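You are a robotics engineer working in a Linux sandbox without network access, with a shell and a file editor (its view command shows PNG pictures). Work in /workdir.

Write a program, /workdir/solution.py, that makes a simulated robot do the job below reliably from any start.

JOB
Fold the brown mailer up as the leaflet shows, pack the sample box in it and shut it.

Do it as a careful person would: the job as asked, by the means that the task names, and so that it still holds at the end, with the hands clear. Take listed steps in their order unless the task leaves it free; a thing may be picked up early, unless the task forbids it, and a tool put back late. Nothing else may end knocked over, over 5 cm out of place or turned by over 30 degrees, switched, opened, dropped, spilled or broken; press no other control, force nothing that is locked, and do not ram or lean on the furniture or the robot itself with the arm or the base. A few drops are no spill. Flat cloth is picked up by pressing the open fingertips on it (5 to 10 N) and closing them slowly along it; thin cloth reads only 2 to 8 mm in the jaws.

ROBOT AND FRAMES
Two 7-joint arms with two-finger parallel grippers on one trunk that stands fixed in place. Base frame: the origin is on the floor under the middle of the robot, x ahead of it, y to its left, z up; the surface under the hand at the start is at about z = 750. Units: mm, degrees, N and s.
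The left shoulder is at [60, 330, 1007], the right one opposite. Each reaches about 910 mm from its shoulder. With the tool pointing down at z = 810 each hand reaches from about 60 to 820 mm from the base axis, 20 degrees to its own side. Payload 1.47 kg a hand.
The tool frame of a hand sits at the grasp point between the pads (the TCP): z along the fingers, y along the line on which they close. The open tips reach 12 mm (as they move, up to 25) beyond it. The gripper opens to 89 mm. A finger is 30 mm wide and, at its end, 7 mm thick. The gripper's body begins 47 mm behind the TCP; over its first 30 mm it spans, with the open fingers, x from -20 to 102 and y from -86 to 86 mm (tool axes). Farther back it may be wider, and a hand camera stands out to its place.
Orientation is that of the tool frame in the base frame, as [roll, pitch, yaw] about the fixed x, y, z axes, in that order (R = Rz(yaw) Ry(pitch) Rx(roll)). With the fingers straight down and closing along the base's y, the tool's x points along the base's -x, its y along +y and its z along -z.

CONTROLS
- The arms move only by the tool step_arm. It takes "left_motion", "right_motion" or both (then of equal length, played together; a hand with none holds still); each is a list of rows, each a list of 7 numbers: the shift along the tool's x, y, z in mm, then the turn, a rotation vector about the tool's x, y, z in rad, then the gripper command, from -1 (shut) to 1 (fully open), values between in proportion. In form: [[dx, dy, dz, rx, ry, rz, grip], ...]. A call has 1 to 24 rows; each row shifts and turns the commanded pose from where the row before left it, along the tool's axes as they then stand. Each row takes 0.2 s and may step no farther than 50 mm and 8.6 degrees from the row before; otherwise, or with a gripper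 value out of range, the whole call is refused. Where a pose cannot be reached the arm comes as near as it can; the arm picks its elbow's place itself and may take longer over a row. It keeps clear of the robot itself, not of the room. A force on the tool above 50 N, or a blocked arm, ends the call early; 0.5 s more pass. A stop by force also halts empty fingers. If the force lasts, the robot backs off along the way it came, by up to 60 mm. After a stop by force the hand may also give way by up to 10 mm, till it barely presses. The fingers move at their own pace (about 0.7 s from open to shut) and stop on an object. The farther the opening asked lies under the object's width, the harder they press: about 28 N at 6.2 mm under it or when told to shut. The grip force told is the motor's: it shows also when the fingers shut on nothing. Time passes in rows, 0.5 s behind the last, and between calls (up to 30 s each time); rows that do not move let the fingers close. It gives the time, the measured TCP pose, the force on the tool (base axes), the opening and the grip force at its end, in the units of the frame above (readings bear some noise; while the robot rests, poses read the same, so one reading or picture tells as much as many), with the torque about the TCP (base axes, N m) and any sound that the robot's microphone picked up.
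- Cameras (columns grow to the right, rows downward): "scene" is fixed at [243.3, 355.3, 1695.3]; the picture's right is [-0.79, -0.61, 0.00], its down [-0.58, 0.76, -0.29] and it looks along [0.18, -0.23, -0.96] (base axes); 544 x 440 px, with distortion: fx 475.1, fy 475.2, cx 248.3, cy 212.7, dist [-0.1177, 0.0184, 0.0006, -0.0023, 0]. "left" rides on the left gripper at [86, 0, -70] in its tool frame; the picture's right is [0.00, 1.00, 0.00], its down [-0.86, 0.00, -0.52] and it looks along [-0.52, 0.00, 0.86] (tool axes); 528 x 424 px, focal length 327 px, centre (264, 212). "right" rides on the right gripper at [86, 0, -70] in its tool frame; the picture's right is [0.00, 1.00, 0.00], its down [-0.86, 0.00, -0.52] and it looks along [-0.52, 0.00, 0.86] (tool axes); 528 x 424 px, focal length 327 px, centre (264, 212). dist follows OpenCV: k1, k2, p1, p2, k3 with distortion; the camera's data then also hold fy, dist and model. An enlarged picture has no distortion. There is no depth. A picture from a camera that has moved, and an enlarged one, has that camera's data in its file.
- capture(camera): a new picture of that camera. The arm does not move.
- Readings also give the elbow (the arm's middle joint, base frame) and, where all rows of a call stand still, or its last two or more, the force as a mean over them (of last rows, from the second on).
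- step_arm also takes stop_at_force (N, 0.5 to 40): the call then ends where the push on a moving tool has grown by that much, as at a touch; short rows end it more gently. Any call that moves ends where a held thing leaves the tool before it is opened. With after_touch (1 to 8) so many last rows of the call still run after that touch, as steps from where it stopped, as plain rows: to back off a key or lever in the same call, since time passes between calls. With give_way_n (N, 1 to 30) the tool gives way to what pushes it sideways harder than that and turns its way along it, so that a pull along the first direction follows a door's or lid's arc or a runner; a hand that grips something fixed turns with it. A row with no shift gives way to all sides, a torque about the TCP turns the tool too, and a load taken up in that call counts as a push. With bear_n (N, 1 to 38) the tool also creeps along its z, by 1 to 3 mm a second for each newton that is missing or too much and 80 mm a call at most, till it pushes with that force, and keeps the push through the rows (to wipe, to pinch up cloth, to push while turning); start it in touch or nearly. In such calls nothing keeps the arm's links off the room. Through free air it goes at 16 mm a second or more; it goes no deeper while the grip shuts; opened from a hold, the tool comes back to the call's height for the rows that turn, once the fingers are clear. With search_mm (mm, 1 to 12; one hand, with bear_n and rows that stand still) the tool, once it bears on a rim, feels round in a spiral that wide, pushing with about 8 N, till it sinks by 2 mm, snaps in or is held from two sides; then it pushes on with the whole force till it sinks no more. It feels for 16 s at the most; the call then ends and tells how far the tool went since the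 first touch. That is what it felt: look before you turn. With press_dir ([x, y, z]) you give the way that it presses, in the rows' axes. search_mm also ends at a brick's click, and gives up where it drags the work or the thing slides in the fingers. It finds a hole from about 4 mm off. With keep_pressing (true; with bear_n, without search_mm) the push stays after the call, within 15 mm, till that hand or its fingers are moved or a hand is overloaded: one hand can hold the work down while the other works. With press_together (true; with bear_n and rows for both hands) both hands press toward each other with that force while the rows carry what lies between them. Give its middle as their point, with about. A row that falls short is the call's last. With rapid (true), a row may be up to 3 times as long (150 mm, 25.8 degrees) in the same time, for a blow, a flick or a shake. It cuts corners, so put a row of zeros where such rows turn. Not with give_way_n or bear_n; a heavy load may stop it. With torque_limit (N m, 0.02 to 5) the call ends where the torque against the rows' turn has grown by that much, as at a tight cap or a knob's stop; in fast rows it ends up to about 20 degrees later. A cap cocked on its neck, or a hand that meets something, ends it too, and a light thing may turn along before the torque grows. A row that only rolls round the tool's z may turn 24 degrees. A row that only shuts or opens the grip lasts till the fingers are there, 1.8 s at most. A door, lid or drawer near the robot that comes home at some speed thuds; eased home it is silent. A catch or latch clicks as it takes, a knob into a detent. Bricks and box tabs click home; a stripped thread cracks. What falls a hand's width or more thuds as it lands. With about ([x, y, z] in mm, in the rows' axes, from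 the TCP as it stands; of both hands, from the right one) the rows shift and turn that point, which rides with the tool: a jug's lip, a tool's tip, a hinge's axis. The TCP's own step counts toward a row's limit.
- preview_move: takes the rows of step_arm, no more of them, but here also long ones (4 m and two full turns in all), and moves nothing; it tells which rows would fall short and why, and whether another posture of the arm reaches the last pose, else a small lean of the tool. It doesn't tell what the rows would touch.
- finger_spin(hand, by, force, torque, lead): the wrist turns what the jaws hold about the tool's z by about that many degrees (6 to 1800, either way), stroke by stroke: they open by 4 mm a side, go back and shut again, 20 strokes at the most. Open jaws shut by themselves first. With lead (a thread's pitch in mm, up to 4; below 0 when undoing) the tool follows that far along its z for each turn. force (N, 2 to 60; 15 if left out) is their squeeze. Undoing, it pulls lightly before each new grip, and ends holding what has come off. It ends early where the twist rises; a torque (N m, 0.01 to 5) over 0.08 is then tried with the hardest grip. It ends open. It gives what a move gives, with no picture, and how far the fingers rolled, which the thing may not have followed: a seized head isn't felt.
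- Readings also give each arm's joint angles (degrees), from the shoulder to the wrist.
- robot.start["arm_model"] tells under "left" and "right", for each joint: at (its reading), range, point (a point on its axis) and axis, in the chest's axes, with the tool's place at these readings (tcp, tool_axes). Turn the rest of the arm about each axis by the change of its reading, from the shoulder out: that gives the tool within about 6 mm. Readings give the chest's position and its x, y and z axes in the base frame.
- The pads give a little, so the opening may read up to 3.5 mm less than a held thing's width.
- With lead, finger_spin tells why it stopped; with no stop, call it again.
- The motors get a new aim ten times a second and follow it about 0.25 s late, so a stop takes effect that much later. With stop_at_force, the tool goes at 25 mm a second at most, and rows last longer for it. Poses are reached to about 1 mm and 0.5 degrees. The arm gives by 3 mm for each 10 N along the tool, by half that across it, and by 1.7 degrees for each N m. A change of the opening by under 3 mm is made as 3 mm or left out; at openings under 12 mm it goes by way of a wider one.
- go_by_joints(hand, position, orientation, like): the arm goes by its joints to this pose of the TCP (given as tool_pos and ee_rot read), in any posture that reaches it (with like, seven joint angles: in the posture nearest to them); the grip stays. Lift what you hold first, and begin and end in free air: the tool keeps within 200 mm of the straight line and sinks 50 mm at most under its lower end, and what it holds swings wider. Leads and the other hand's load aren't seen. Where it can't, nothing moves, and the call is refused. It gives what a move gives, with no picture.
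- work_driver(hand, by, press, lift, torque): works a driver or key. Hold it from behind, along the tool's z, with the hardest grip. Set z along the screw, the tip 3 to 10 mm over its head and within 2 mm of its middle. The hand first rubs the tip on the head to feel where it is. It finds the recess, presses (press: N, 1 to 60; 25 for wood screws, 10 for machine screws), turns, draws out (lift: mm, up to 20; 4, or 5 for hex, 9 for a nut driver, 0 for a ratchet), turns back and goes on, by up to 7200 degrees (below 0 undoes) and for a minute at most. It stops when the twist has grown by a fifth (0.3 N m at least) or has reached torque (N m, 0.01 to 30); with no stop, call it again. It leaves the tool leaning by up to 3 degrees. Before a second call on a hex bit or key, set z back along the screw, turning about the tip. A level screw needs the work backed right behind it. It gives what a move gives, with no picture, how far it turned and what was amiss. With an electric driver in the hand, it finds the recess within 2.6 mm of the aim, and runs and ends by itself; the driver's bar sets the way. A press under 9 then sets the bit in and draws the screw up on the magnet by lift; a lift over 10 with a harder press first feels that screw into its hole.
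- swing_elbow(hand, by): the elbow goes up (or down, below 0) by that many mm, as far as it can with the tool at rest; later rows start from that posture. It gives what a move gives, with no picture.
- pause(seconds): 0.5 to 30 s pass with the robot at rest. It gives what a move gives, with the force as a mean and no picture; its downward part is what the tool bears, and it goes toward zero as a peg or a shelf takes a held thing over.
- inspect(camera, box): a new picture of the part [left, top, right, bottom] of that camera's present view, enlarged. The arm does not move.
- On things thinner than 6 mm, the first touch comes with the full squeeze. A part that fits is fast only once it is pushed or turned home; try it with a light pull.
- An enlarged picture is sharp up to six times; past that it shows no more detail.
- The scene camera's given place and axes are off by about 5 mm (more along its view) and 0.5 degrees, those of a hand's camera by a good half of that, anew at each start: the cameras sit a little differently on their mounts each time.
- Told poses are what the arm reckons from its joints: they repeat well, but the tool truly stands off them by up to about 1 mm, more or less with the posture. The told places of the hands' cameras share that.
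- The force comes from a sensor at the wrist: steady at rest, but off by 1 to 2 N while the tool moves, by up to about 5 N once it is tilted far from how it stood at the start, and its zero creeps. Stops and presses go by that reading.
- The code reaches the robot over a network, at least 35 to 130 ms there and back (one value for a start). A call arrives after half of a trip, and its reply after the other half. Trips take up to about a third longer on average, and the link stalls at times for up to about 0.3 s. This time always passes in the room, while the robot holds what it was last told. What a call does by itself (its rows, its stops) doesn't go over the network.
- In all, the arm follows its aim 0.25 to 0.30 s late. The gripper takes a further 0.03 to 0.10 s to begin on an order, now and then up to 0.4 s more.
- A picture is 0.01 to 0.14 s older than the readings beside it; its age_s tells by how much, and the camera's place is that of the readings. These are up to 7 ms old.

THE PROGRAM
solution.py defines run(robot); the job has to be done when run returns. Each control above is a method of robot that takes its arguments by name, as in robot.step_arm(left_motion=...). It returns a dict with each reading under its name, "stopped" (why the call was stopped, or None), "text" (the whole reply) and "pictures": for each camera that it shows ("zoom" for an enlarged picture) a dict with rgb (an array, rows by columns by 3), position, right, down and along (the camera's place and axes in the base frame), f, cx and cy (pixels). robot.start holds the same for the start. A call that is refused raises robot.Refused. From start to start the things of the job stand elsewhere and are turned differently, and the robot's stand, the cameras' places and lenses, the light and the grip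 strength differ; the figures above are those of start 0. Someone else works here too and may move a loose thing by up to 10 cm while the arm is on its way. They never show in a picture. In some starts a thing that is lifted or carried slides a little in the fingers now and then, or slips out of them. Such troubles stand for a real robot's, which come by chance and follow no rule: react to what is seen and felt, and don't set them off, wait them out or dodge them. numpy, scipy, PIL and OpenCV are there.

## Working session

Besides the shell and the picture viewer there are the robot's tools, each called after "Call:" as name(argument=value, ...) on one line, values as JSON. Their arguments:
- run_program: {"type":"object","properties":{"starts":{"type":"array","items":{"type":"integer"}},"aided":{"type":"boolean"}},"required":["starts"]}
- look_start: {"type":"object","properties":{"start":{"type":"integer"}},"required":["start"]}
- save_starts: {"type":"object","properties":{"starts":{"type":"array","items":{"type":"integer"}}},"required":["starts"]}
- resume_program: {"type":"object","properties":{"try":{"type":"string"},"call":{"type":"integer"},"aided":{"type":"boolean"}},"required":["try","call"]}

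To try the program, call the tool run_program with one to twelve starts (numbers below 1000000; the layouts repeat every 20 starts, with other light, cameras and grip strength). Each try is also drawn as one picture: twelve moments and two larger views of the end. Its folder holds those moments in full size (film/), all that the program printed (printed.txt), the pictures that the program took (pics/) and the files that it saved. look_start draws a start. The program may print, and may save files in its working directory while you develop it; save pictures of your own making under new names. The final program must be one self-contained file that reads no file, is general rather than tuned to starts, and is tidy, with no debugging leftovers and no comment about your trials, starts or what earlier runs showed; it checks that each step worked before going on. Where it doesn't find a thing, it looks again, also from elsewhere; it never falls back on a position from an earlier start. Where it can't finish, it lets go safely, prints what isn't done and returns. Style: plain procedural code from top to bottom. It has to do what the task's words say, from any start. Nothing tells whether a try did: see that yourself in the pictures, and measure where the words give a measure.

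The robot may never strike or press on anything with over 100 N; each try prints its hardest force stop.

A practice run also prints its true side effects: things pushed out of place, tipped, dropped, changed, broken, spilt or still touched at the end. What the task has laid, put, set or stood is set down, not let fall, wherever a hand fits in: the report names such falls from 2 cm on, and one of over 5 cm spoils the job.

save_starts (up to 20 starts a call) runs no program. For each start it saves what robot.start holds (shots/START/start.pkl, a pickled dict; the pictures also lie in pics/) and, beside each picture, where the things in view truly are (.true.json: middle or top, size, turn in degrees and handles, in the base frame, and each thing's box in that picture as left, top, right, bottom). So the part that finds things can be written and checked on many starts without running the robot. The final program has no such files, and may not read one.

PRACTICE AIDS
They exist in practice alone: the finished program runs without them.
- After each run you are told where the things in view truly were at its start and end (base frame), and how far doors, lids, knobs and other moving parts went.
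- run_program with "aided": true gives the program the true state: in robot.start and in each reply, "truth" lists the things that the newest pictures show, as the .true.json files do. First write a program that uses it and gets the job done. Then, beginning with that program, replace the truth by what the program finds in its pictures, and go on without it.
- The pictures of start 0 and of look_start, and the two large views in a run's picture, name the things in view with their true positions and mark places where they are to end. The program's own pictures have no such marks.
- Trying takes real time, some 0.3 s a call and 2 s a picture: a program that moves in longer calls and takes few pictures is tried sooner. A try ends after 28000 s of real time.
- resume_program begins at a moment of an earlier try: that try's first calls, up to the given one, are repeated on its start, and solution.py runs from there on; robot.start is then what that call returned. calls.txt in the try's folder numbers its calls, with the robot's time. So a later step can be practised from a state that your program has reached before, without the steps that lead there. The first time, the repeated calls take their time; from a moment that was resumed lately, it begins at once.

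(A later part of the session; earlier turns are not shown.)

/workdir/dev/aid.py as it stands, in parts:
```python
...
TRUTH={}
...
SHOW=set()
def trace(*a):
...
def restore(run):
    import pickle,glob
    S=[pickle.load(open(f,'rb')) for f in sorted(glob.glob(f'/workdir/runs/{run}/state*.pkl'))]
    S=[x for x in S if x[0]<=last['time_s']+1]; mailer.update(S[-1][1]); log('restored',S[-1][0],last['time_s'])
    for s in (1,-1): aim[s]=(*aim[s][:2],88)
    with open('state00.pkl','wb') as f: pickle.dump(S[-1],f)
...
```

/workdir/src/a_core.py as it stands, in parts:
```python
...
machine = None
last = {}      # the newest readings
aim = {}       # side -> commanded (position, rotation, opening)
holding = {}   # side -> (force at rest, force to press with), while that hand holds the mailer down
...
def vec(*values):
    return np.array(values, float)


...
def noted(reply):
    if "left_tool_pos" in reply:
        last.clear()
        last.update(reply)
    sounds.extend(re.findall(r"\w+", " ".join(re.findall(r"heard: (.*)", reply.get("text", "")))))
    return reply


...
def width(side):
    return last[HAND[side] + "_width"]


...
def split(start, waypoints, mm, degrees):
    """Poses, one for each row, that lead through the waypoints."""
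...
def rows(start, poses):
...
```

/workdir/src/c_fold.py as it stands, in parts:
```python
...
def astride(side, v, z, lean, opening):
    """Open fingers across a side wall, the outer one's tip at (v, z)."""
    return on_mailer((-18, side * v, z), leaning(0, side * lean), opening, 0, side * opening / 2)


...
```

Call:
run_program(starts=[72,66,92,62,78,74], aided=true)

```text
start 72: the program ran to its end; ended at 1668 s after 743 calls; force stops 2, the hardest at 50 N; side effects: none; picture: runs/070_start72/film.png
truly, at the start (base frame, mm): brown mailer middle [429.0, 165.0, 751.0], turned -119.0 degrees; sample box middle [399.0, -215.0, 763.0], turned 121.0 degrees; brown mailer inside top [432.0, 163.0, 753.0], turned -119.0 degrees; brown mailer left outer wall middle [489.0, 275.0, 751.0], turned to -0.0 degrees (shut 90.0, open 0.0); brown mailer left wall top middle [504.0, 301.0, 751.0], turned to 0.0 degrees (shut 90.0, open 0.0); brown mailer left front ear middle [415.0, 310.0, 751.0], turned to -0.0 degrees (shut 90.0, open 0.0); brown mailer left inner wall middle [518.0, 326.0, 751.0], turned to 0.0 degrees (shut 90.0, open 0.0); brown mailer left back ear middle [558.0, 230.0, 751.0], turned to 0.0 degrees (shut 90.0, open 0.0); brown mailer front wall middle [356.0, 206.0, 751.0], turned to 0.0 degrees (shut 90.0, open 0.0); brown mailer back wall middle [501.0, 125.0, 751.0], turned to -0.0 degrees (shut 90.0, open 0.0); brown mailer right inner wall middle [339.0, 4.0, 751.0], turned to 0.0 degrees (shut 90.0, open 0.0); brown mailer right wall top middle [354.0, 30.0, 751.0], turned to 0.0 degrees (shut 90.0, open 0.0); brown mailer right back ear middle [442.0, 21.0, 751.0], turned to 0.0 degrees (shut 90.0, open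 0.0); brown mailer left lid wing middle [625.0, 178.0, 751.0], turned to 0.0 degrees (shut 90.0, open 0.0); brown mailer right outer wall middle [368.0, 56.0, 751.0], turned to -0.0 degrees (shut 90.0, open 0.0); brown mailer right lid wing middle [522.0, -8.0, 751.0], turned to 0.0 degrees (shut 90.0, open 0.0)
truly, at the end (base frame, mm): brown mailer left wall top middle [385.0, 95.0, 805.0], turned to 89.1 degrees (shut 90.0, open 0.0); brown mailer right wall top middle [392.0, -96.0, 805.0], turned to 89.5 degrees (shut 90.0, open 0.0); brown mailer left outer wall middle [384.0, 98.0, 778.0], turned to 89.5 degrees (shut 90.0, open 0.0); brown mailer right lid wing middle [392.0, -85.0, 783.0], turned to 96.8 degrees (shut 90.0, open 0.0); brown mailer left lid wing middle [385.0, 85.0, 783.0], turned to 94.9 degrees (shut 90.0, open 0.0); brown mailer right outer wall middle [392.0, -99.0, 778.0], turned to 89.5 degrees (shut 90.0, open 0.0); brown mailer left inner wall middle [385.0, 91.0, 779.0], turned to 90.1 degrees (shut 90.0, open 0.0); brown mailer right inner wall middle [392.0, -92.0, 779.0], turned to 89.7 degrees (shut 90.0, open 0.0); brown mailer lid middle [389.0, -1.0, 802.0], turned to 91.3 degrees (shut 90.0, open 0.0); brown mailer front wall middle [332.0, -3.0, 778.0], turned to 89.3 degrees (shut 90.0, open 0.0); brown mailer tuck flap middle [335.0, -3.0, 777.0], turned to 88.2 degrees (shut 90.0, open 0.0); brown mailer back wall middle [444.0, 2.0, 778.0], turned to 91.1 degrees (shut 90.0, open 0.0)
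truly, parts that move: brown mailer left outer wall turns from 90 (shut) to 0 (open) degrees: -0 at the start, -0 to 90.5 on the way, 89.5 at the end; brown mailer left wall top turns from 90 (shut) to 0 (open) degrees: 0 at the start, -0.7 to 98.7 on the way, 89.1 at the end; brown mailer left front ear turns from 90 (shut) to 0 (open) degrees: -0 at the start, -54.4 to 165.2 on the way, 89.5 at the end; brown mailer left inner wall turns from 90 (shut) to 0 (open) degrees: 0 at the start, 0 to 109 on the way, 90.1 at the end; brown mailer left back ear turns from 90 (shut) to 0 (open) degrees: 0 at the start, -65.3 to 158.2 on the way, 89.5 at the end; brown mailer front wall turns from 90 (shut) to 0 (open) degrees: 0 at the start, 0 to 153.7 on the way, 89.3 at the end; brown mailer back wall turns from 90 (shut) to 0 (open) degrees: -0 at the start, -0 to 158.1 on the way, 91.1 at the end; brown mailer right inner wall turns from 90 (shut) to 0 (open) degrees: 0 at the start, 0 to 107.7 on the way, 89.7 at the end
Trouble: the left hand ran into something
Trouble: the left hand ran into something
The mailer is folded, packed and shut.

start 66: the program ran to its end; ended at 1494 s after 662 calls; force stops 0; side effects: none; picture: runs/070_start66/film.png
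truly, at the start (base frame, mm): brown mailer middle [360.0, 218.0, 751.0], turned -51.0 degrees; sample box middle [530.0, -97.0, 763.0], turned -57.0 degrees; brown mailer inside top [363.0, 221.0, 753.0], turned -51.0 degrees; brown mailer right inner wall middle [475.0, 74.0, 751.0], turned to 0.0 degrees (shut 90.0, open 0.0); brown mailer left lid wing middle [424.0, 404.0, 751.0], turned to 0.0 degrees (shut 90.0, open 0.0); brown mailer lid middle [489.0, 321.0, 751.0], turned to -0.0 degrees (shut 90.0, open 0.0); brown mailer left back ear middle [350.0, 363.0, 751.0], turned to 0.0 degrees (shut 90.0, open 0.0); brown mailer back wall middle [425.0, 270.0, 751.0], turned to -0.0 degrees (shut 90.0, open 0.0); brown mailer right wall top middle [457.0, 97.0, 751.0], turned to 0.0 degrees (shut 90.0, open 0.0); brown mailer right front ear middle [371.0, 74.0, 751.0], turned to -0.0 degrees (shut 90.0, open 0.0); brown mailer tuck flap middle [550.0, 369.0, 751.0], turned to -0.0 degrees (shut 90.0, open 0.0); brown mailer right outer wall middle [438.0, 120.0, 751.0], turned to -0.0 degrees (shut 90.0, open 0.0); brown mailer left outer wall middle [282.0, 316.0, 751.0], turned to -0.0 degrees (shut 90.0, open 0.0); brown mailer left wall top middle [264.0, 339.0, 751.0], turned to 0.0 degrees (shut 90.0, open 0.0); brown mailer right lid wing middle [556.0, 238.0, 751.0], turned to 0.0 degrees (shut 90.0, open 0.0); brown mailer left inner wall middle [246.0, 362.0, 751.0], turned to 0.0 degrees (shut 90.0, open 0.0)
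truly, at the end (base frame, mm): brown mailer middle [361.0, -1.0, 751.0], turned -89.0 degrees; brown mailer left wall top middle [360.0, 95.0, 805.0], turned to 87.4 degrees (shut 90.0, open 0.0); brown mailer right wall top middle [362.0, -96.0, 805.0], turned to 86.3 degrees (shut 90.0, open 0.0); brown mailer left outer wall middle [360.0, 98.0, 778.0], turned to 89.5 degrees (shut 90.0, open 0.0); brown mailer left lid wing middle [360.0, 84.0, 783.0], turned to 96.9 degrees (shut 90.0, open 0.0); brown mailer left inner wall middle [360.0, 91.0, 779.0], turned to 91.9 degrees (shut 90.0, open 0.0); brown mailer right outer wall middle [362.0, -99.0, 778.0], turned to 89.5 degrees (shut 90.0, open 0.0); brown mailer right lid wing middle [362.0, -85.0, 783.0], turned to 97.3 degrees (shut 90.0, open 0.0); brown mailer right inner wall middle [362.0, -92.0, 779.0], turned to 92.9 degrees (shut 90.0, open 0.0); brown mailer lid middle [361.0, -1.0, 802.0], turned to 91.2 degrees (shut 90.0, open 0.0); brown mailer front wall middle [304.0, -1.0, 778.0], turned to 89.3 degrees (shut 90.0, open 0.0); brown mailer tuck flap middle [307.0, -1.0, 777.0], turned to 88.3 degrees (shut 90.0, open 0.0); brown mailer back wall middle [417.0, 0.0, 778.0], turned to 91.2 degrees (shut 90.0, open 0.0)
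truly, parts that move: brown mailer right inner wall turns from 90 (shut) to 0 (open) degrees: 0 at the start, 0 to 111.1 on the way, 92.9 at the end; brown mailer left lid wing turns from 90 (shut) to 0 (open) degrees: 0 at the start, 0 to 162.5 on the way, 96.9 at the end; brown mailer lid turns from 90 (shut) to 0 (open) degrees: -0 at the start, -63.7 to 91.2 on the way, 91.2 at the end; brown mailer left back ear turns from 90 (shut) to 0 (open) degrees: 0 at the start, -57.7 to 161.5 on the way, 89.5 at the end; brown mailer back wall turns from 90 (shut) to 0 (open) degrees: -0 at the start, -0 to 155.7 on the way, 91.2 at the end; brown mailer right wall top turns from 90 (shut) to 0 (open) degrees: 0 at the start, -0.7 to 98.8 on the way, 86.3 at the end; brown mailer right front ear turns from 90 (shut) to 0 (open) degrees: -0 at the start, -66.1 to 162.9 on the way, 89.5 at the end; brown mailer tuck flap turns from 90 (shut) to 0 (open) degrees: -0 at the start, -0 to 113.7 on the way, 88.3 at the end
The mailer is folded, packed and shut.

start 92: the program ran to its end; ended at 1395 s after 621 calls; force stops 0; side effects: none; picture: runs/070_start92/film.png
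truly, at the start (base frame, mm): brown mailer middle [429.0, 165.0, 751.0], turned -119.0 degrees; sample box middle [399.0, -215.0, 763.0], turned 121.0 degrees; brown mailer inside top [432.0, 163.0, 753.0], turned -119.0 degrees; brown mailer right lid wing middle [522.0, -8.0, 751.0], turned to 0.0 degrees (shut 90.0, open 0.0); brown mailer right back ear middle [442.0, 21.0, 751.0], turned to 0.0 degrees (shut 90.0, open 0.0); brown mailer right inner wall middle [339.0, 4.0, 751.0], turned to 0.0 degrees (shut 90.0, open 0.0); brown mailer right wall top middle [354.0, 30.0, 751.0], turned to 0.0 degrees (shut 90.0, open 0.0); brown mailer right outer wall middle [368.0, 56.0, 751.0], turned to -0.0 degrees (shut 90.0, open 0.0); brown mailer front wall middle [356.0, 206.0, 751.0], turned to 0.0 degrees (shut 90.0, open 0.0); brown mailer lid middle [573.0, 86.0, 751.0], turned to -0.0 degrees (shut 90.0, open 0.0); brown mailer left front ear middle [415.0, 310.0, 751.0], turned to -0.0 degrees (shut 90.0, open 0.0); brown mailer left outer wall middle [489.0, 275.0, 751.0], turned to -0.0 degrees (shut 90.0, open 0.0); brown mailer back wall middle [501.0, 125.0, 751.0], turned to -0.0 degrees (shut 90.0, open 0.0); brown mailer tuck flap middle [641.0, 48.0, 751.0], turned to -0.0 degrees (shut 90.0, open 0.0); brown mailer left wall top middle [504.0, 301.0, 751.0], turned to 0.0 degrees (shut 90.0, open 0.0); brown mailer right front ear middle [299.0, 100.0, 751.0], turned to -0.0 degrees (shut 90.0, open 0.0)
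truly, at the end (base frame, mm): brown mailer left wall top middle [380.0, 95.0, 805.0], turned to 89.7 degrees (shut 90.0, open 0.0); brown mailer right wall top middle [394.0, -95.0, 805.0], turned to 89.4 degrees (shut 90.0, open 0.0); brown mailer left outer wall middle [380.0, 98.0, 778.0], turned to 89.5 degrees (shut 90.0, open 0.0); brown mailer right lid wing middle [393.0, -84.0, 783.0], turned to 97.3 degrees (shut 90.0, open 0.0); brown mailer left lid wing middle [381.0, 85.0, 783.0], turned to 94.5 degrees (shut 90.0, open 0.0); brown mailer right outer wall middle [394.0, -98.0, 778.0], turned to 89.5 degrees (shut 90.0, open 0.0); brown mailer left inner wall middle [381.0, 91.0, 779.0], turned to 89.6 degrees (shut 90.0, open 0.0); brown mailer right inner wall middle [394.0, -91.0, 779.0], turned to 89.9 degrees (shut 90.0, open 0.0); brown mailer lid middle [388.0, 0.0, 802.0], turned to 91.2 degrees (shut 90.0, open 0.0); brown mailer front wall middle [330.0, -4.0, 778.0], turned to 89.3 degrees (shut 90.0, open 0.0); brown mailer tuck flap middle [333.0, -4.0, 777.0], turned to 88.3 degrees (shut 90.0, open 0.0); brown mailer back wall middle [443.0, 4.0, 778.0], turned to 91.2 degrees (shut 90.0, open 0.0)
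truly, parts that move: brown mailer right lid wing turns from 90 (shut) to 0 (open) degrees: 0 at the start, 0 to 162.3 on the way, 97.3 at the end; brown mailer right back ear turns from 90 (shut) to 0 (open) degrees: 0 at the start, -61.8 to 162.1 on the way, 89.5 at the end; brown mailer right inner wall turns from 90 (shut) to 0 (open) degrees: 0 at the start, 0 to 107.7 on the way, 89.9 at the end; brown mailer right wall top turns from 90 (shut) to 0 (open) degrees: 0 at the start, -0.7 to 98.7 on the way, 89.4 at the end; brown mailer right outer wall turns from 90 (shut) to 0 (open) degrees: -0 at the start, -0 to 90.6 on the way, 89.5 at the end; brown mailer front wall turns from 90 (shut) to 0 (open) degrees: 0 at the start, 0 to 156.8 on the way, 89.3 at the end; brown mailer lid turns from 90 (shut) to 0 (open) degrees: -0 at the start, -63.8 to 91.2 on the way, 91.2 at the end; brown mailer left front ear turns from 90 (shut) to 0 (open) degrees: -0 at the start, -66.6 to 165.8 on the way, 89.5 at the end
The mailer is folded, packed and shut.

start 62: the program ran to its end; ended at 1413 s after 661 calls; force stops 0; side effects: none; picture: runs/070_start62/film.png
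truly, at the start (base frame, mm): brown mailer middle [349.0, 30.0, 751.0], turned -91.0 degrees; sample box middle [508.0, -224.0, 763.0], turned 160.0 degrees; brown mailer inside top [353.0, 30.0, 753.0], turned -91.0 degrees; brown mailer left outer wall middle [350.0, 155.0, 751.0], turned to -0.0 degrees (shut 90.0, open 0.0); brown mailer left back ear middle [432.0, 149.0, 751.0], turned to 0.0 degrees (shut 90.0, open 0.0); brown mailer right lid wing middle [514.0, -78.0, 751.0], turned to 0.0 degrees (shut 90.0, open 0.0); brown mailer left wall top middle [351.0, 185.0, 751.0], turned to 0.0 degrees (shut 90.0, open 0.0); brown mailer back wall middle [432.0, 29.0, 751.0], turned to -0.0 degrees (shut 90.0, open 0.0); brown mailer left inner wall middle [351.0, 214.0, 751.0], turned to 0.0 degrees (shut 90.0, open 0.0); brown mailer left front ear middle [268.0, 150.0, 751.0], turned to -0.0 degrees (shut 90.0, open 0.0); brown mailer front wall middle [266.0, 30.0, 751.0], turned to 0.0 degrees (shut 90.0, open 0.0); brown mailer right back ear middle [430.0, -91.0, 751.0], turned to 0.0 degrees (shut 90.0, open 0.0); brown mailer left lid wing middle [516.0, 134.0, 751.0], turned to 0.0 degrees (shut 90.0, open 0.0); brown mailer lid middle [514.0, 28.0, 751.0], turned to -0.0 degrees (shut 90.0, open 0.0); brown mailer right inner wall middle [347.0, -155.0, 751.0], turned to 0.0 degrees (shut 90.0, open 0.0); brown mailer right wall top middle [348.0, -125.0, 751.0], turned to 0.0 degrees (shut 90.0, open 0.0)
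truly, at the end (base frame, mm): brown mailer right wall top middle [392.0, -96.0, 805.0], turned to 88.2 degrees (shut 90.0, open 0.0); brown mailer left wall top middle [386.0, 95.0, 805.0], turned to 87.7 degrees (shut 90.0, open 0.0); brown mailer right outer wall middle [392.0, -99.0, 778.0], turned to 89.5 degrees (shut 90.0, open 0.0); brown mailer right lid wing middle [391.0, -85.0, 783.0], turned to 97.2 degrees (shut 90.0, open 0.0); brown mailer left outer wall middle [386.0, 98.0, 778.0], turned to 89.5 degrees (shut 90.0, open 0.0); brown mailer left lid wing middle [386.0, 85.0, 783.0], turned to 95.4 degrees (shut 90.0, open 0.0); brown mailer right inner wall middle [391.0, -92.0, 779.0], turned to 91.0 degrees (shut 90.0, open 0.0); brown mailer left inner wall middle [386.0, 91.0, 779.0], turned to 91.5 degrees (shut 90.0, open 0.0); brown mailer lid middle [389.0, -1.0, 802.0], turned to 91.3 degrees (shut 90.0, open 0.0); brown mailer front wall middle [332.0, -2.0, 778.0], turned to 89.4 degrees (shut 90.0, open 0.0); brown mailer tuck flap middle [335.0, -2.0, 777.0], turned to 88.2 degrees (shut 90.0, open 0.0); brown mailer back wall middle [445.0, 1.0, 778.0], turned to 91.1 degrees (shut 90.0, open 0.0)
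truly, parts that move: brown mailer left outer wall turns from 90 (shut) to 0 (open) degrees: -0 at the start, -0 to 90.6 on the way, 89.5 at the end; brown mailer left back ear turns from 90 (shut) to 0 (open) degrees: 0 at the start, -62.8 to 159.5 on the way, 89.5 at the end; brown mailer right lid wing turns from 90 (shut) to 0 (open) degrees: 0 at the start, 0 to 162.4 on the way, 97.2 at the end; brown mailer left wall top turns from 90 (shut) to 0 (open) degrees: 0 at the start, -0.8 to 98.7 on the way, 87.7 at the end; brown mailer back wall turns from 90 (shut) to 0 (open) degrees: -0 at the start, -0 to 157.3 on the way, 91.1 at the end; brown mailer left inner wall turns from 90 (shut) to 0 (open) degrees: 0 at the start, 0 to 109.1 on the way, 91.5 at the end; brown mailer left front ear turns from 90 (shut) to 0 (open) degrees: -0 at the start, -65.5 to 163.6 on the way, 89.5 at the end; brown mailer front wall turns from 90 (shut) to 0 (open) degrees: 0 at the start, 0 to 156.7 on the way, 89.4 at the end
Trouble: the sample box is not in the fingers
The mailer is folded, packed and shut.

start 78: the program ran to its end; ended at 1553 s after 708 calls; force stops 0; side effects: none; picture: runs/070_start78/film.png
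truly, at the start (base frame, mm): brown mailer middle [593.0, 237.0, 751.0], turned -26.0 degrees; sample box middle [523.0, -159.0, 763.0], turned -91.0 degrees; brown mailer inside top [595.0, 241.0, 753.0], turned -26.0 degrees; brown mailer left inner wall middle [428.0, 319.0, 751.0], turned to 0.0 degrees (shut 90.0, open 0.0); brown mailer left wall top middle [455.0, 306.0, 751.0], turned to 0.0 degrees (shut 90.0, open 0.0); brown mailer left outer wall middle [481.0, 293.0, 751.0], turned to -0.0 degrees (shut 90.0, open 0.0); brown mailer left back ear middle [523.0, 364.0, 751.0], turned to 0.0 degrees (shut 90.0, open 0.0); brown mailer left front ear middle [450.0, 217.0, 751.0], turned to -0.0 degrees (shut 90.0, open 0.0); brown mailer left lid wing middle [572.0, 433.0, 751.0], turned to 0.0 degrees (shut 90.0, open 0.0); brown mailer back wall middle [630.0, 312.0, 751.0], turned to -0.0 degrees (shut 90.0, open 0.0); brown mailer front wall middle [557.0, 163.0, 751.0], turned to 0.0 degrees (shut 90.0, open 0.0); brown mailer lid middle [667.0, 384.0, 751.0], turned to -0.0 degrees (shut 90.0, open 0.0)
truly, at the end (base frame, mm): brown mailer right wall top middle [494.0, -97.0, 805.0], turned to 87.0 degrees (shut 90.0, open 0.0); brown mailer left wall top middle [488.0, 93.0, 805.0], turned to 87.5 degrees (shut 90.0, open 0.0); brown mailer right lid wing middle [494.0, -87.0, 783.0], turned to 96.6 degrees (shut 90.0, open 0.0); brown mailer right outer wall middle [494.0, -101.0, 778.0], turned to 89.5 degrees (shut 90.0, open 0.0); brown mailer left outer wall middle [488.0, 96.0, 778.0], turned to 89.5 degrees (shut 90.0, open 0.0); brown mailer right inner wall middle [494.0, -94.0, 779.0], turned to 92.2 degrees (shut 90.0, open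 0.0); brown mailer left lid wing middle [488.0, 82.0, 783.0], turned to 97.3 degrees (shut 90.0, open 0.0); brown mailer left inner wall middle [488.0, 89.0, 779.0], turned to 91.7 degrees (shut 90.0, open 0.0); brown mailer lid middle [491.0, -2.0, 802.0], turned to 91.3 degrees (shut 90.0, open 0.0); brown mailer front wall middle [434.0, -4.0, 778.0], turned to 89.3 degrees (shut 90.0, open 0.0); brown mailer tuck flap middle [437.0, -4.0, 777.0], turned to 88.2 degrees (shut 90.0, open 0.0); brown mailer back wall middle [547.0, 0.0, 778.0], turned to 91.1 degrees (shut 90.0, open 0.0)
truly, parts that move: brown mailer left inner wall turns from 90 (shut) to 0 (open) degrees: 0 at the start, 0 to 108.6 on the way, 91.7 at the end; brown mailer left wall top turns from 90 (shut) to 0 (open) degrees: 0 at the start, -0.8 to 98.7 on the way, 87.5 at the end; brown mailer left outer wall turns from 90 (shut) to 0 (open) degrees: -0 at the start, -0 to 90.5 on the way, 89.5 at the end; brown mailer left back ear turns from 90 (shut) to 0 (open) degrees: 0 at the start, -60.5 to 160.7 on the way, 89.5 at the end; brown mailer left front ear turns from 90 (shut) to 0 (open) degrees: -0 at the start, -62.4 to 161.5 on the way, 89.5 at the end; brown mailer left lid wing turns from 90 (shut) to 0 (open) degrees: 0 at the start, 0 to 162.9 on the way, 97.3 at the end; brown mailer back wall turns from 90 (shut) to 0 (open) degrees: -0 at the start, -0 to 156.6 on the way, 91.1 at the end; brown mailer front wall turns from 90 (shut) to 0 (open) degrees: 0 at the start, 0 to 156.1 on the way, 89.3 at the end
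Trouble: the sample box is not in the fingers
The mailer is folded, packed and shut.

start 74: the program ran to its end; ended at 1479 s after 669 calls; force stops 0; side effects: none; picture: runs/070_start74/film.png
truly, at the start (base frame, mm): brown mailer middle [452.0, 137.0, 751.0], turned 125.0 degrees; sample box middle [297.0, -151.0, 763.0], turned -169.0 degrees; brown mailer inside top [449.0, 135.0, 753.0], turned 125.0 degrees; brown mailer right front ear middle [450.0, 282.0, 751.0], turned to -0.0 degrees (shut 90.0, open 0.0); brown mailer left lid wing middle [378.0, -45.0, 751.0], turned to 0.0 degrees (shut 90.0, open 0.0); brown mailer front wall middle [520.0, 185.0, 751.0], turned to 0.0 degrees (shut 90.0, open 0.0); leaflet middle [753.0, 166.0, 883.0], turned -83.0 degrees; brown mailer left back ear middle [455.0, -8.0, 751.0], turned to 0.0 degrees (shut 90.0, open 0.0); brown mailer right outer wall middle [380.0, 239.0, 751.0], turned to -0.0 degrees (shut 90.0, open 0.0); brown mailer right wall top middle [363.0, 264.0, 751.0], turned to 0.0 degrees (shut 90.0, open 0.0); brown mailer left inner wall middle [559.0, -13.0, 751.0], turned to 0.0 degrees (shut 90.0, open 0.0); brown mailer right inner wall middle [346.0, 287.0, 751.0], turned to 0.0 degrees (shut 90.0, open 0.0); brown mailer left wall top middle [542.0, 11.0, 751.0], turned to 0.0 degrees (shut 90.0, open 0.0); brown mailer left outer wall middle [524.0, 35.0, 751.0], turned to -0.0 degrees (shut 90.0, open 0.0); brown mailer lid middle [318.0, 42.0, 751.0], turned to -0.0 degrees (shut 90.0, open 0.0); brown mailer tuck flap middle [255.0, -3.0, 751.0], turned to -0.0 degrees (shut 90.0, open 0.0)
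truly, at the end (base frame, mm): brown mailer right wall top middle [377.0, -96.0, 804.0], turned to 90.7 degrees (shut 90.0, open 0.0); brown mailer left wall top middle [386.0, 95.0, 805.0], turned to 88.6 degrees (shut 90.0, open 0.0); brown mailer right outer wall middle [376.0, -99.0, 778.0], turned to 89.5 degrees (shut 90.0, open 0.0); brown mailer right lid wing middle [377.0, -86.0, 783.0], turned to 95.0 degrees (shut 90.0, open 0.0); brown mailer left lid wing middle [386.0, 84.0, 783.0], turned to 96.6 degrees (shut 90.0, open 0.0); brown mailer left outer wall middle [387.0, 98.0, 778.0], turned to 89.5 degrees (shut 90.0, open 0.0); brown mailer right inner wall middle [377.0, -92.0, 778.0], turned to 88.6 degrees (shut 90.0, open 0.0); brown mailer left inner wall middle [386.0, 91.0, 779.0], turned to 90.6 degrees (shut 90.0, open 0.0); brown mailer lid middle [382.0, -1.0, 802.0], turned to 91.3 degrees (shut 90.0, open 0.0); brown mailer front wall middle [325.0, 2.0, 778.0], turned to 89.3 degrees (shut 90.0, open 0.0); brown mailer tuck flap middle [328.0, 2.0, 777.0], turned to 88.2 degrees (shut 90.0, open 0.0); brown mailer back wall middle [437.0, -3.0, 778.0], turned to 91.1 degrees (shut 90.0, open 0.0)
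truly, parts that move: brown mailer right front ear turns from 90 (shut) to 0 (open) degrees: -0 at the start, -61 to 166 on the way, 89.5 at the end; brown mailer left lid wing turns from 90 (shut) to 0 (open) degrees: 0 at the start, 0 to 162.3 on the way, 96.6 at the end; brown mailer front wall turns from 90 (shut) to 0 (open) degrees: 0 at the start, 0 to 155.7 on the way, 89.3 at the end; brown mailer left back ear turns from 90 (shut) to 0 (open) degrees: 0 at the start, -65.2 to 162.3 on the way, 89.5 at the end; brown mailer right outer wall turns from 90 (shut) to 0 (open) degrees: -0 at the start, -0 to 90.6 on the way, 89.5 at the end; brown mailer right wall top turns from 90 (shut) to 0 (open) degrees: 0 at the start, -0.7 to 98.7 on the way, 90.7 at the end; brown mailer left inner wall turns from 90 (shut) to 0 (open) degrees: 0 at the start, 0 to 109.7 on the way, 90.6 at the end; brown mailer right inner wall turns from 90 (shut) to 0 (open) degrees: 0 at the start, 0 to 104.3 on the way, 88.6 at the end
The mailer is folded, packed and shut.
```

```bash
cd /workdir; dev/final bak/final_070.py; dev/sum; grep -h " plan " runs/070_*/log.txt | cut -c1-90; grep -B8 -A6 "passed its" runs/070_start72/log.txt | cut -c1-200; grep -B5 -A3 "not in the" runs/070_start62/log.txt runs/070_start78/log.txt -h | cut -c1-170
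```

```text
1202 bak/final_070.py
== runs/070_start62 strokes 1; repeats: 
26s recover the sample box is not in the fingers
1398s Lid=87/91 T=88 
== runs/070_start66 strokes 2; repeats: 
1479s Lid=86/91 T=88 
== runs/070_start72 strokes 1; repeats:  3 lock the left side;
  ! stopped in row 13 (right hand): the force on the tool passed its limit at 50 N
893s recover the left hand ran into something
  ! stopped in row 13 (right hand): the force on the tool passed its limit at 50 N
1004s recover the left hand ran into something
1652s Lid=86/91 T=88 
== runs/070_start74 strokes 2; repeats: 
1464s Lid=92/91 T=90 
== runs/070_start78 strokes 2; repeats: 
29s recover the sample box is not in the fingers
1538s Lid=85/91 T=89 
== runs/070_start92 strokes 1; repeats: 
1380s Lid=98/91 T=90 
83s plan 248.0 395.0 386.0 431.0 [350.   29.3  -0.6] d-1,1,0,-0||
134s plan 248.0 395.0 386.0 431.0 [383.7  -1.   -0. ] d-1,1,0,0||
59s plan 196.0 367.0 358.0 403.0 [363.3 220.3  39. ] d-4,0,0,-0||
136s plan 196.0 367.0 358.0 403.0 [369.7 -24.6  35. ] d-3,2,0,0||
204s plan 196.0 367.0 358.0 403.0 [357.6   2.3   0.1] d-3,-2,-0,-0||
57s plan 244.0 379.0 376.0 413.0 [422.6 163.2 -28.9] d5,5,0,-0||
133s plan 244.0 375.0 376.0 413.0 [377.1  -3.1   0.4] d5,2,-0,-0||
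58s plan 196.0 391.0 382.0 413.0 [ 452.8  136.3 -145. ] d0,-1,0,-0||L-0.4,0.0,1.0
145s plan 196.0 391.0 382.0 425.0 [379.6  21.5 -34.9] d-5,1,1,-0||L-0.6,-0.1,0.7
211s plan 196.0 391.0 382.0 425.0 [379.6  -4.6  -0.1] d-3,4,1,0||L-0.5,0.1,0.8
92s plan 348.0 543.0 484.0 529.0 [598.1 236.5  63.8] d-2,5,0,0||
180s plan 348.0 543.0 484.0 529.0 [493.9 -25.8  34.8] d-2,1,1,0||
244s plan 348.0 543.0 484.0 529.0 [486.8  -0.8   0.2] d-4,-0,1,-0||
56s plan 244.0 379.0 376.0 417.0 [427.2 166.6 -29.2] d2,-0,-0,0||
130s plan 244.0 379.0 376.0 413.0 [378.3  -0.3  -0.1] d3,0,1,0||
806s under d2,-0,-0,-1|F=91 B=88 lO=1 lW=2 lI=2 lFE=99 lBE=94 rFE=98 rBE=95|L0.7,8.3,1.5 R-1.2,-1.9,23.4
  ! stopped in row 5 (left hand): the held thing left the tool; the commanded pose is now the measured one
  ! stopped in row 4 (left hand): the held thing left the tool; the commanded pose is now the measured one
  ! stopped in row 3 (left hand): the held thing left the tool; the commanded pose is now the measured one
845s prefold d2,-0,-0,-1|F=91 B=88 lO=90 lW=93 lI=9 lFE=99 lBE=94 rFE=98 rBE=95|L-0.5,1.1,2.3 R-1.6,-1.9,27.1
  ! stopped in row 10 (left hand): the held thing left the tool; the commanded pose is now the measured one
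873s raised d2,-0,-0,-1|F=91 B=88 lO=51 lW=55 lI=2 lFE=99 lBE=94 rFE=98 rBE=95|L-0.7,0.7,0.6 R1.1,2.0,23.1
890s rolled 30.0 d2,-0,-0,-1|F=91 B=88 lO=90 lW=99 lI=56 lFE=94 lBE=93 rFE=98 rBE=95|L-0.4,-0.5,2.2 R0.7,1.7,23.1
  ! stopped in row 13 (right hand): the force on the tool passed its limit at 50 N (the readings are from after the stop); the commanded pose is now the measured one
893s recover the left hand ran into something d2,-0,-0,-1|F=90 B=88 lO=89 lW=72 lI=101 lFE=90 lBE=89 rFE=98 rBE=95|L-1.5,1.9,1.8 R0.3,-0.7,4.9
914s look12 483 d1.5,-0.2,-0.2,-0.7 F=90 B=88 lO=51/52 lW=62/57 lI=51/58 lFE=96/90 lBE=92/89 rFE=96/98 rBE=95/95
914s STEP lock the left side d1,-0,-0,-1|lO=52 lW=57 lI=58 lFE=90 lBE=89 rFE=98 rBE=95|L-1.4,0.9,0.8 R0.2,-0.1,0.9
944s push -0.3 d1,-0,-0,-1|F=90 B=88 lO=52 lW=57 lI=58 lFE=90 lBE=89 rFE=98 rBE=95|L0.4,1.7,2.7 R-1.1,-1.7,23.8
946s under d1,-0,-0,-1|F=90 B=88 lO=52 lW=57 lI=58 lFE=90 lBE=89 rFE=98 rBE=95|L0.3,0.8,0.8 R-1.1,-1.6,23.8
963s prefold d1,-0,-0,-1|F=90 B=88 lO=52 lW=57 lI=58 lFE=90 lBE=89 rFE=98 rBE=95|L-0.9,1.1,0.5 R-0.8,-1.3,23.6
983s raised d1,-0,-0,-1|F=90 B=88 lO=52 lW=57 lI=58 lFE=90 lBE=89 rFE=98 rBE=95|L-0.6,1.0,0.6 R-0.8,-1.3,23.5
1000s rolled 29.5 d1,-0,-0,-1|F=90 B=88 lO=89 lW=80 lI=77 lFE=91 lBE=91 rFE=98 rBE=95|L0.5,2.3,3.0 R-0.7,-1.1,23.4
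  ! stopped in row 13 (right hand): the force on the tool passed its limit at 50 N (the readings are from after the stop); the commanded pose is now the measured one
1004s recover the left hand ran into something d1,-1,-0,-1|F=90 B=88 lO=89 lW=71 lI=102 lFE=90 lBE=90 rFE=98 rBE=95|L0.3,1.8,1.0 R0.5,-0.6,4.6
  ! stopped in row 5 (left hand): the held thing left the tool; the commanded pose is now the measured one
1030s look13 485 d0.9,0.0,-0.2,-0.8 F=90 B=88 lO=51/52 lW=60/57 lI=57/59 lFE=96/90 lBE=92/90 rFE=96/96 rBE=95/95
1030s STEP lock the left side d1,0,-0,-1|lO=52 lW=57 lI=59 lFE=90 lBE=90 rFE=96 rBE=95|L-1.2,0.8,0.6 R0.1,0.0,0.9
1060s push -0.1 d1,0,-0,-1|F=90 B=88 lO=52 lW=57 lI=59 lFE=90 lBE=90 rO=1 rFE=96 rBE=95|L0.3,0.9,1.4 R-1.0,-1.5,23.6
1063s under d1,0,-0,-1|F=90 B=88 lO=52 lW=57 lI=59 lFE=90 lBE=90 rO=1 rFE=96 rBE=95|L0.4,0.8,0.8 R-0.9,-1.5,23.5
10s samples [(236.4231185913086, array([ 510.5, -224.7]), 159.44395446777344)] d349,30,0,-1||
19s samples [(227.99614715576172, array([ 511.1, -227.2]), 159.44395446777344)] d349,30,0,-1||
26s carried 43.7 d349,30,0,-1||
26s recover the sample box is not in the fingers d349,30,0,-1||
36s samples [(238.99068450927734, array([ 555.5, -312.7]), 154.98310089111328)] d349,30,0,-1||
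46s samples [(228.7502670288086, array([ 556. , -314.7]), 155.55604553222656)] d349,30,0,-1||
56s carried 50.9 d349,30,0,-1||
--
13s samples [(236.0, array([ 528., -150.]), 90.0), (250.00243377685547, array([ 523.1, -157.1]), 87.27368927001953)] d593,237,0,64||
23s samples [(220.0, array([ 522., -158.]), 90.0)] d593,237,0,64||
29s carried 44.4 d593,237,0,64||
29s recover the sample box is not in the fingers d593,237,0,64||
41s samples [(274.32435607910156, array([ 612.6, -139.1]), 86.18592071533203), (263.4858932495117, array([ 606.6, -133.2]), 86.42366790771484)] d593,237,0,64||
52s samples [(231.9803924560547, array([ 606.5, -135.3]), 85.91438293457031)] d593,237,0,64||
64s carried 51.1 d593,237,0,64||R-0.4,0.1,-0.7
```

```bash
cd /workdir; cp bak/final_070.py bak/final_ok.py; sed -n '/lock the left/,/lock the right/p' runs/070_start72/log.txt | cut -c1-170 | sed -n '1,3p;24,60p'; awk '$2>885 && $2<897' runs/070_start72/calls.txt;  awk '$1>885 && $1<897' runs/070_start72/joints.txt | cut -c1-140; grep -h "prefold" runs/07*/log.txt runs/069*/log.txt | grep -o "[lr]O=9[0-9] [lr]W=[0-9]* [lr]I=[0-9]* [lr]FE" | cut -c1-18 | tr '\n' ';'
```

```text
773s STEP lock the left side d2,-0,-0,-1|lFE=99 lBE=94 rFE=98 rBE=95|L-1.2,0.9,0.3 R-0.0,-0.1,0.9
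803s push -0.2 d2,-0,-0,-1|F=91 B=88 lFE=99 lBE=94 rFE=98 rBE=95|L-0.1,8.3,4.4 R-1.2,-1.8,23.3
806s under d2,-0,-0,-1|F=91 B=88 lO=1 lW=2 lI=2 lFE=99 lBE=94 rFE=98 rBE=95|L0.7,8.3,1.5 R-1.2,-1.9,23.4
1030s STEP lock the left side d1,0,-0,-1|lO=52 lW=57 lI=59 lFE=90 lBE=90 rFE=96 rBE=95|L-1.2,0.8,0.6 R0.1,0.0,0.9
1060s push -0.1 d1,0,-0,-1|F=90 B=88 lO=52 lW=57 lI=59 lFE=90 lBE=90 rO=1 rFE=96 rBE=95|L0.3,0.9,1.4 R-1.0,-1.5,23.6
1063s under d1,0,-0,-1|F=90 B=88 lO=52 lW=57 lI=59 lFE=90 lBE=90 rO=1 rFE=96 rBE=95|L0.4,0.8,0.8 R-0.9,-1.5,23.5
1079s prefold d2,-0,-0,-1|F=90 B=88 lO=52 lW=57 lI=59 lFE=90 lBE=90 rFE=96 rBE=95|L-0.8,0.9,0.6 R-0.9,-1.1,23.3
1100s raised d2,-0,-0,-1|F=90 B=88 lO=52 lW=57 lI=59 lFE=90 lBE=90 rFE=96 rBE=95|L-0.8,0.9,0.9 R-0.8,-0.8,23.3
1117s rolled 30.0 d2,-0,-0,-1|F=90 B=88 lO=90 lW=78 lI=78 lFE=90 lBE=90 rFE=96 rBE=95|L0.4,2.1,3.0 R-0.0,1.5,21.9
1124s pinched 9.2 d2,-1,1,0|F=90 B=88 lO=90 lW=71 lI=109 lFE=90 lBE=90 rFE=96 rBE=95|L-0.0,0.6,1.1 R0.1,0.0,1.2
   ~ heard: click, click
1128s pushed d3,-1,-0,0|F=90 B=88 lO=90 lW=79 lI=101 lFE=90 lBE=90 rFE=96 rBE=95|L-5.7,9.1,31.0 R0.0,-0.0,1.2
1130s open d3,-1,-0,0|F=90 B=88 lO=90 lW=80 lI=100 lFE=90 lBE=90 rFE=96 rBE=95|L0.5,0.3,0.9 R-0.1,0.0,1.1
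1138s top d3,-1,-0,0|F=90 B=88 lO=90 lW=90 lI=90 lFE=90 lBE=90 rFE=96 rBE=95|L-4.0,6.5,22.4 R-0.1,-0.0,1.0
1151s look14 473 d1.2,-0.5,-0.2,-0.1 F=90 B=88 lO=90/90 lW=90/89 lI=90/90 lFE=96/90 lBE=92/90 rFE=96/96 rBE=95/95
1151s STEP lock the right side d1,-0,-0,-0|lO=90 lW=89 lI=90 lFE=90 lBE=90 rFE=96 rBE=95|L-1.2,0.5,0.8 R-0.2,0.1,1.0
409 889.7 s step_arm
410 893.2 s step_arm
411 894.9 s step_arm
889.7 363 83 784 | 135 -48 -97 140 -64 54 -95 | 253 449 1200 | 366 -20 776 | 144 -36 -117 145 -61 11 -104 | 243 -404 1230 |
893.2 363 91 798 | 131 -47 -93 141 -62 56 -97 | 242 460 1204 | 365 -21 777 | 144 -37 -116 145 -60 12 -104 | 243 -407 1229 |
894.9 363 91 797 | 131 -47 -94 141 -62 56 -97 | 242 460 1204 | 365 -21 777 | 144 -36 -116 145 -60 12 -104 | 243 -406 1229 |
lO=91 lW=94 lI=9 l;lO=90 lW=88 lI=92 ;rO=90 rW=92 rI=10 ;lO=90 lW=70 lI=38 ;lO=90 lW=87 lI=92 ;rO=91 rW=93 rI=10 ;lO=90 lW=93 lI=9 l;lO=90 lW=89 lI=90 ;rO=91 rW=93 rI=9 r;lO=91 lW=93 lI=10 ;lO=90 lW=89 lI=91 ;rO=91 rW=95 rI=10 ;lO=90 lW=93 lI=10 ;lO=90 lW=87 lI=92 ;rO=90 rW=95 rI=10 ;lO=90 lW=69 lI=39 ;lO=90 lW=90 lI=89 ;rO=91 rW=92 rI=9 r;lO=90 lW=69 lI=36 ;lO=90 lW=88 lI=91 ;rO=91 rW=93 rI=9 r;lO=90 lW=70 lI=36 ;lO=90 lW=82 lI=97 ;rO=91 rW=93 rI=9 r;lO=91 lW=94 lI=10 ;lO=90 lW=89 lI=90 ;rO=91 rW=94 rI=10 ;lO=90 lW=70 lI=36 ;lO=90 lW=88 lI=92 ;rO=91 rW=94 rI=9 r;lO=90 lW=70 lI=35 ;lO=90 lW=87 lI=92 ;rO=90 rW=92 rI=9 r;lO=91 lW=93 lI=10 ;lO=90 lW=89 lI=90 ;rO=91 rW=94 rI=10 ;lO=90 lW=70 lI=35 ;lO=90 lW=86 lI=93 ;rO=91 rW=92 rI=10 ;lO=91 lW=93 lI=10 ;lO=90 lW=89 lI=90 ;rO=91 rW=93 rI=10 ;
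```

```bash
cd /workdir; dev/mk <<'E'
restore('070_start72')
SHOW.update({'lO','lW','lI'})
aim[1]=astride(1,100,8,0,30); aim[-1]=(*aim[-1][:2],0)
trace('start',last['left_tool_pos'],last['right_tool_pos'])
for p in split(aim[1],[astride(1, 100, 12, 0, 24), astride(1, 99.5, 24, 0, 12)],1.5,8):
    rep=noted(machine.step_arm(left_motion=rows(aim[1],[p]))); aim[1]=p
    trace('row',rep['stopped'],width(1),last['left_gripper_force'],vec(*last['left_tool_pos']),vec(*last['right_tool_pos']),TRUTH['brown mailer']['centre'])
E
```

```text
(no output)
```

Call:
resume_program(try="070_start72", call=409, aided=true)

```text
start 72: the program ran to its end; ended at 904 s after 13 calls; force stops 0; side effects: pk mailer is still touched; pk mailer left side is still touched; pk mailer left inner is still touched; picture: runs/071_start72/film.png
truly, at the start (base frame, mm): brown mailer middle [429.0, 165.0, 751.0], turned -119.0 degrees; sample box middle [399.0, -215.0, 763.0], turned 121.0 degrees; brown mailer inside top [432.0, 163.0, 753.0], turned -119.0 degrees; brown mailer left outer wall middle [489.0, 275.0, 751.0], turned to -0.0 degrees (shut 90.0, open 0.0); brown mailer left wall top middle [504.0, 301.0, 751.0], turned to 0.0 degrees (shut 90.0, open 0.0); brown mailer left front ear middle [415.0, 310.0, 751.0], turned to -0.0 degrees (shut 90.0, open 0.0); brown mailer left inner wall middle [518.0, 326.0, 751.0], turned to 0.0 degrees (shut 90.0, open 0.0); brown mailer left back ear middle [558.0, 230.0, 751.0], turned to 0.0 degrees (shut 90.0, open 0.0); brown mailer front wall middle [356.0, 206.0, 751.0], turned to 0.0 degrees (shut 90.0, open 0.0); brown mailer back wall middle [501.0, 125.0, 751.0], turned to -0.0 degrees (shut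 90.0, open 0.0); brown mailer right inner wall middle [339.0, 4.0, 751.0], turned to 0.0 degrees (shut 90.0, open 0.0); brown mailer right wall top middle [354.0, 30.0, 751.0], turned to 0.0 degrees (shut 90.0, open 0.0); brown mailer right back ear middle [442.0, 21.0, 751.0], turned to 0.0 degrees (shut 90.0, open 0.0); brown mailer left lid wing middle [625.0, 178.0, 751.0], turned to 0.0 degrees (shut 90.0, open 0.0); brown mailer right outer wall middle [368.0, 56.0, 751.0], turned to -0.0 degrees (shut 90.0, open 0.0); brown mailer right lid wing middle [522.0, -8.0, 751.0], turned to 0.0 degrees (shut 90.0, open 0.0)
truly, at the end (base frame, mm): brown mailer middle [385.0, -1.0, 756.0], turned -89.0 degrees; brown mailer left front ear middle [351.0, 92.0, 785.0], turned to 89.5 degrees (shut 90.0, open 0.0); brown mailer left inner wall middle [383.0, 87.0, 789.0], turned to 100.9 degrees (shut 90.0, open 0.0); brown mailer left outer wall middle [383.0, 97.0, 787.0], turned to 89.3 degrees (shut 90.0, open 0.0); brown mailer left wall top middle [383.0, 92.0, 814.0], turned to 72.1 degrees (shut 90.0, open 0.0); brown mailer front wall middle [329.0, -3.0, 782.0], turned to 90.4 degrees (shut 90.0, open 0.0); brown mailer left back ear middle [415.0, 94.0, 786.0], turned to 89.4 degrees (shut 90.0, open 0.0); brown mailer back wall middle [442.0, 0.0, 783.0], turned to 87.8 degrees (shut 90.0, open 0.0); brown mailer right back ear middle [420.0, -94.0, 778.0], turned to 95.1 degrees (shut 90.0, open 0.0); brown mailer left lid wing middle [443.0, 102.0, 870.0], turned to 0.1 degrees (shut 90.0, open 0.0); brown mailer right outer wall middle [388.0, -126.0, 752.0], turned to 2.8 degrees (shut 90.0, open 0.0); brown mailer lid middle [445.0, -4.0, 864.0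], turned to 0.4 degrees (shut 90.0, open 0.0); brown mailer right lid wing middle [448.0, -110.0, 860.0], turned to 0.1 degrees (shut 90.0, open 0.0); brown mailer tuck flap middle [448.0, -8.0, 941.0], turned to -0.0 degrees (shut 90.0, open 0.0); leaflet middle [782.0, 46.0, 883.0], turned -101.0 degrees
truly, parts that move: brown mailer left outer wall turns from 90 (shut) to 0 (open) degrees: -0 at the start, -0 to 90.5 on the way, 89.3 at the end; brown mailer left wall top turns from 90 (shut) to 0 (open) degrees: 0 at the start, -0.7 to 98.7 on the way, 72.1 at the end; brown mailer left front ear turns from 90 (shut) to 0 (open) degrees: -0 at the start, -54.4 to 165.2 on the way, 89.5 at the end; brown mailer left inner wall turns from 90 (shut) to 0 (open) degrees: 0 at the start, 0 to 100.9 on the way, 100.9 at the end; brown mailer left back ear turns from 90 (shut) to 0 (open) degrees: 0 at the start, -65.3 to 158.2 on the way, 89.4 at the end; brown mailer front wall turns from 90 (shut) to 0 (open) degrees: 0 at the start, 0 to 153.7 on the way, 90.4 at the end; brown mailer back wall turns from 90 (shut) to 0 (open) degrees: -0 at the start, -0 to 158.1 on the way, 87.8 at the end; brown mailer right inner wall turns from 90 (shut) to 0 (open) degrees: 0 at the start, 0 to 0.9 on the way, 0.6 at the end
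```

```bash
cd /workdir; cat $(ls -d runs/* | tail -1)/log.txt | cut -c1-260
```

```text
restored 772.6 889.7
890s start [363.7, 82.6, 783.6] [366.0, -20.2, 775.8] d2,-0,-0,-1|lO=90 lW=99 lI=56|L-0.4,-0.5,2.2 R0.7,1.7,23.1
891s row None 30.0 0.3 [363.4  83.3 783.8] [366.  -20.2 775.8] [385.0, -2.0, 751.0] d2,-0,-0,-1|lO=90 lW=99 lI=57|L1.0,-1.2,0.8 R0.6,1.5,23.2
891s row None 27.5 0.7 [362.8  84.  784.6] [366.  -20.2 775.8] [385.0, -2.0, 751.0] d2,-0,-0,-1|lO=90 lW=98 lI=59|L0.3,-1.6,0.2 R0.6,1.6,23.4
893s row stopped in row 1 (left hand): the held thing left the tool; the commanded pose is now the measured one 25.5 0.2 [363.3  84.8 785.9] [365.8 -20.3 776.6] [385.0, -2.0, 751.0] d2,-0,-0,-1|lO=89 lW=98 lI=61|L0.0,0.0,1.6 R0.5,-0.4,5.2
894s row None 24.8 3.4 [363.2  85.7 786.3] [365.6 -19.8 776.7] [385.0, -2.0, 752.0] d2,-0,1,-1|lO=89 lW=97 lI=63|L-0.2,-1.1,-1.4 R0.0,0.0,5.5
895s row None 24.8 4.3 [363.6  85.8 787.9] [366.  -19.9 777.2] [385.0, -2.0, 752.0] d2,-0,1,-1|lO=89 lW=97 lI=63|L-0.4,-1.7,-2.0 R0.2,0.6,6.5
897s row None 24.5 7.2 [363.1  86.4 788.8] [365.8 -19.4 777.5] [385.0, -1.0, 753.0] d2,1,2,-1 tilt1|lO=89 lW=96 lI=64|L-0.2,-2.0,-2.3 R0.1,0.9,6.7
897s row None 22.8 9.2 [363.6  87.3 789.9] [365.9 -19.3 777.7] [385.0, -1.0, 753.0] d2,1,2,-1 tilt1|lO=89 lW=91 lI=72|L0.0,-0.9,-2.1 R-0.2,0.7,7.7
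898s row None 21.5 8.0 [363.4  88.  791.2] [365.8 -19.3 778. ] [385.0, -1.0, 754.0] d2,1,3,-1 tilt1|lO=89 lW=87 lI=77|L0.0,0.0,-2.2 R-0.3,0.8,8.4
900s row None 20.5 8.1 [363.   88.5 791.9] [365.7 -19.2 778.2] [385.0, -1.0, 754.0] d2,1,3,-1 tilt1|lO=89 lW=84 lI=81|L0.4,-1.2,-3.3 R-0.4,0.4,9.2
900s row None 18.5 8.4 [362.9  89.4 793.5] [365.7 -18.9 778.8] [385.0, -1.0, 755.0] d2,1,4,-1 tilt2|lO=89 lW=80 lI=88|L0.8,-1.1,-3.8 R-0.5,0.2,10.3
901s row None 18.0 7.9 [363.3  89.5 793.9] [365.9 -18.9 779. ] [385.0, -1.0, 755.0] d2,1,4,-1 tilt2|lO=89 lW=79 lI=90|L-0.4,-0.3,-4.5 R-0.5,-0.7,11.0
903s row None 16.0 7.7 [363.   90.4 796.2] [365.8 -19.1 779.6] [385.0, -1.0, 756.0] d2,1,5,-1 tilt2|lO=89 lW=74 lI=97|L0.3,-0.2,-5.1 R-0.8,-0.9,12.7
904s row None 14.5 7.5 [362.9  90.9 797. ] [365.8 -19.1 779.9] [385.0, -1.0, 756.0] d2,1,5,-1 tilt3|lO=89 lW=72 lI=101|L0.2,0.8,-5.1 R-1.0,-1.3,13.7
```

```bash
cd /workdir; dev/mk <<'E'
restore('070_start72')
SHOW.update({'lO','lW','lI'})
aim[1]=astride(1,100,8,0,30); aim[-1]=(*aim[-1][:2],0)
holding[-1]=vec(0,0,.9),20
P=split(aim[1],[astride(1, 100, 12, 0, 24), astride(1, 99.5, 24, 0, 12)],1.5,8)
for part in (P[:9],P[9:11],P[11:12],P[12:]):
    rep=noted(machine.step_arm(left_motion=rows(aim[1],part))); aim[1]=part[-1]
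    trace('row',rep['stopped'],width(1),last['left_gripper_force'],vec(*last['left_tool_pos']),vec(*last['right_tool_pos']),TRUTH['brown mailer']['centre'])
E
```

```text
(no output)
```

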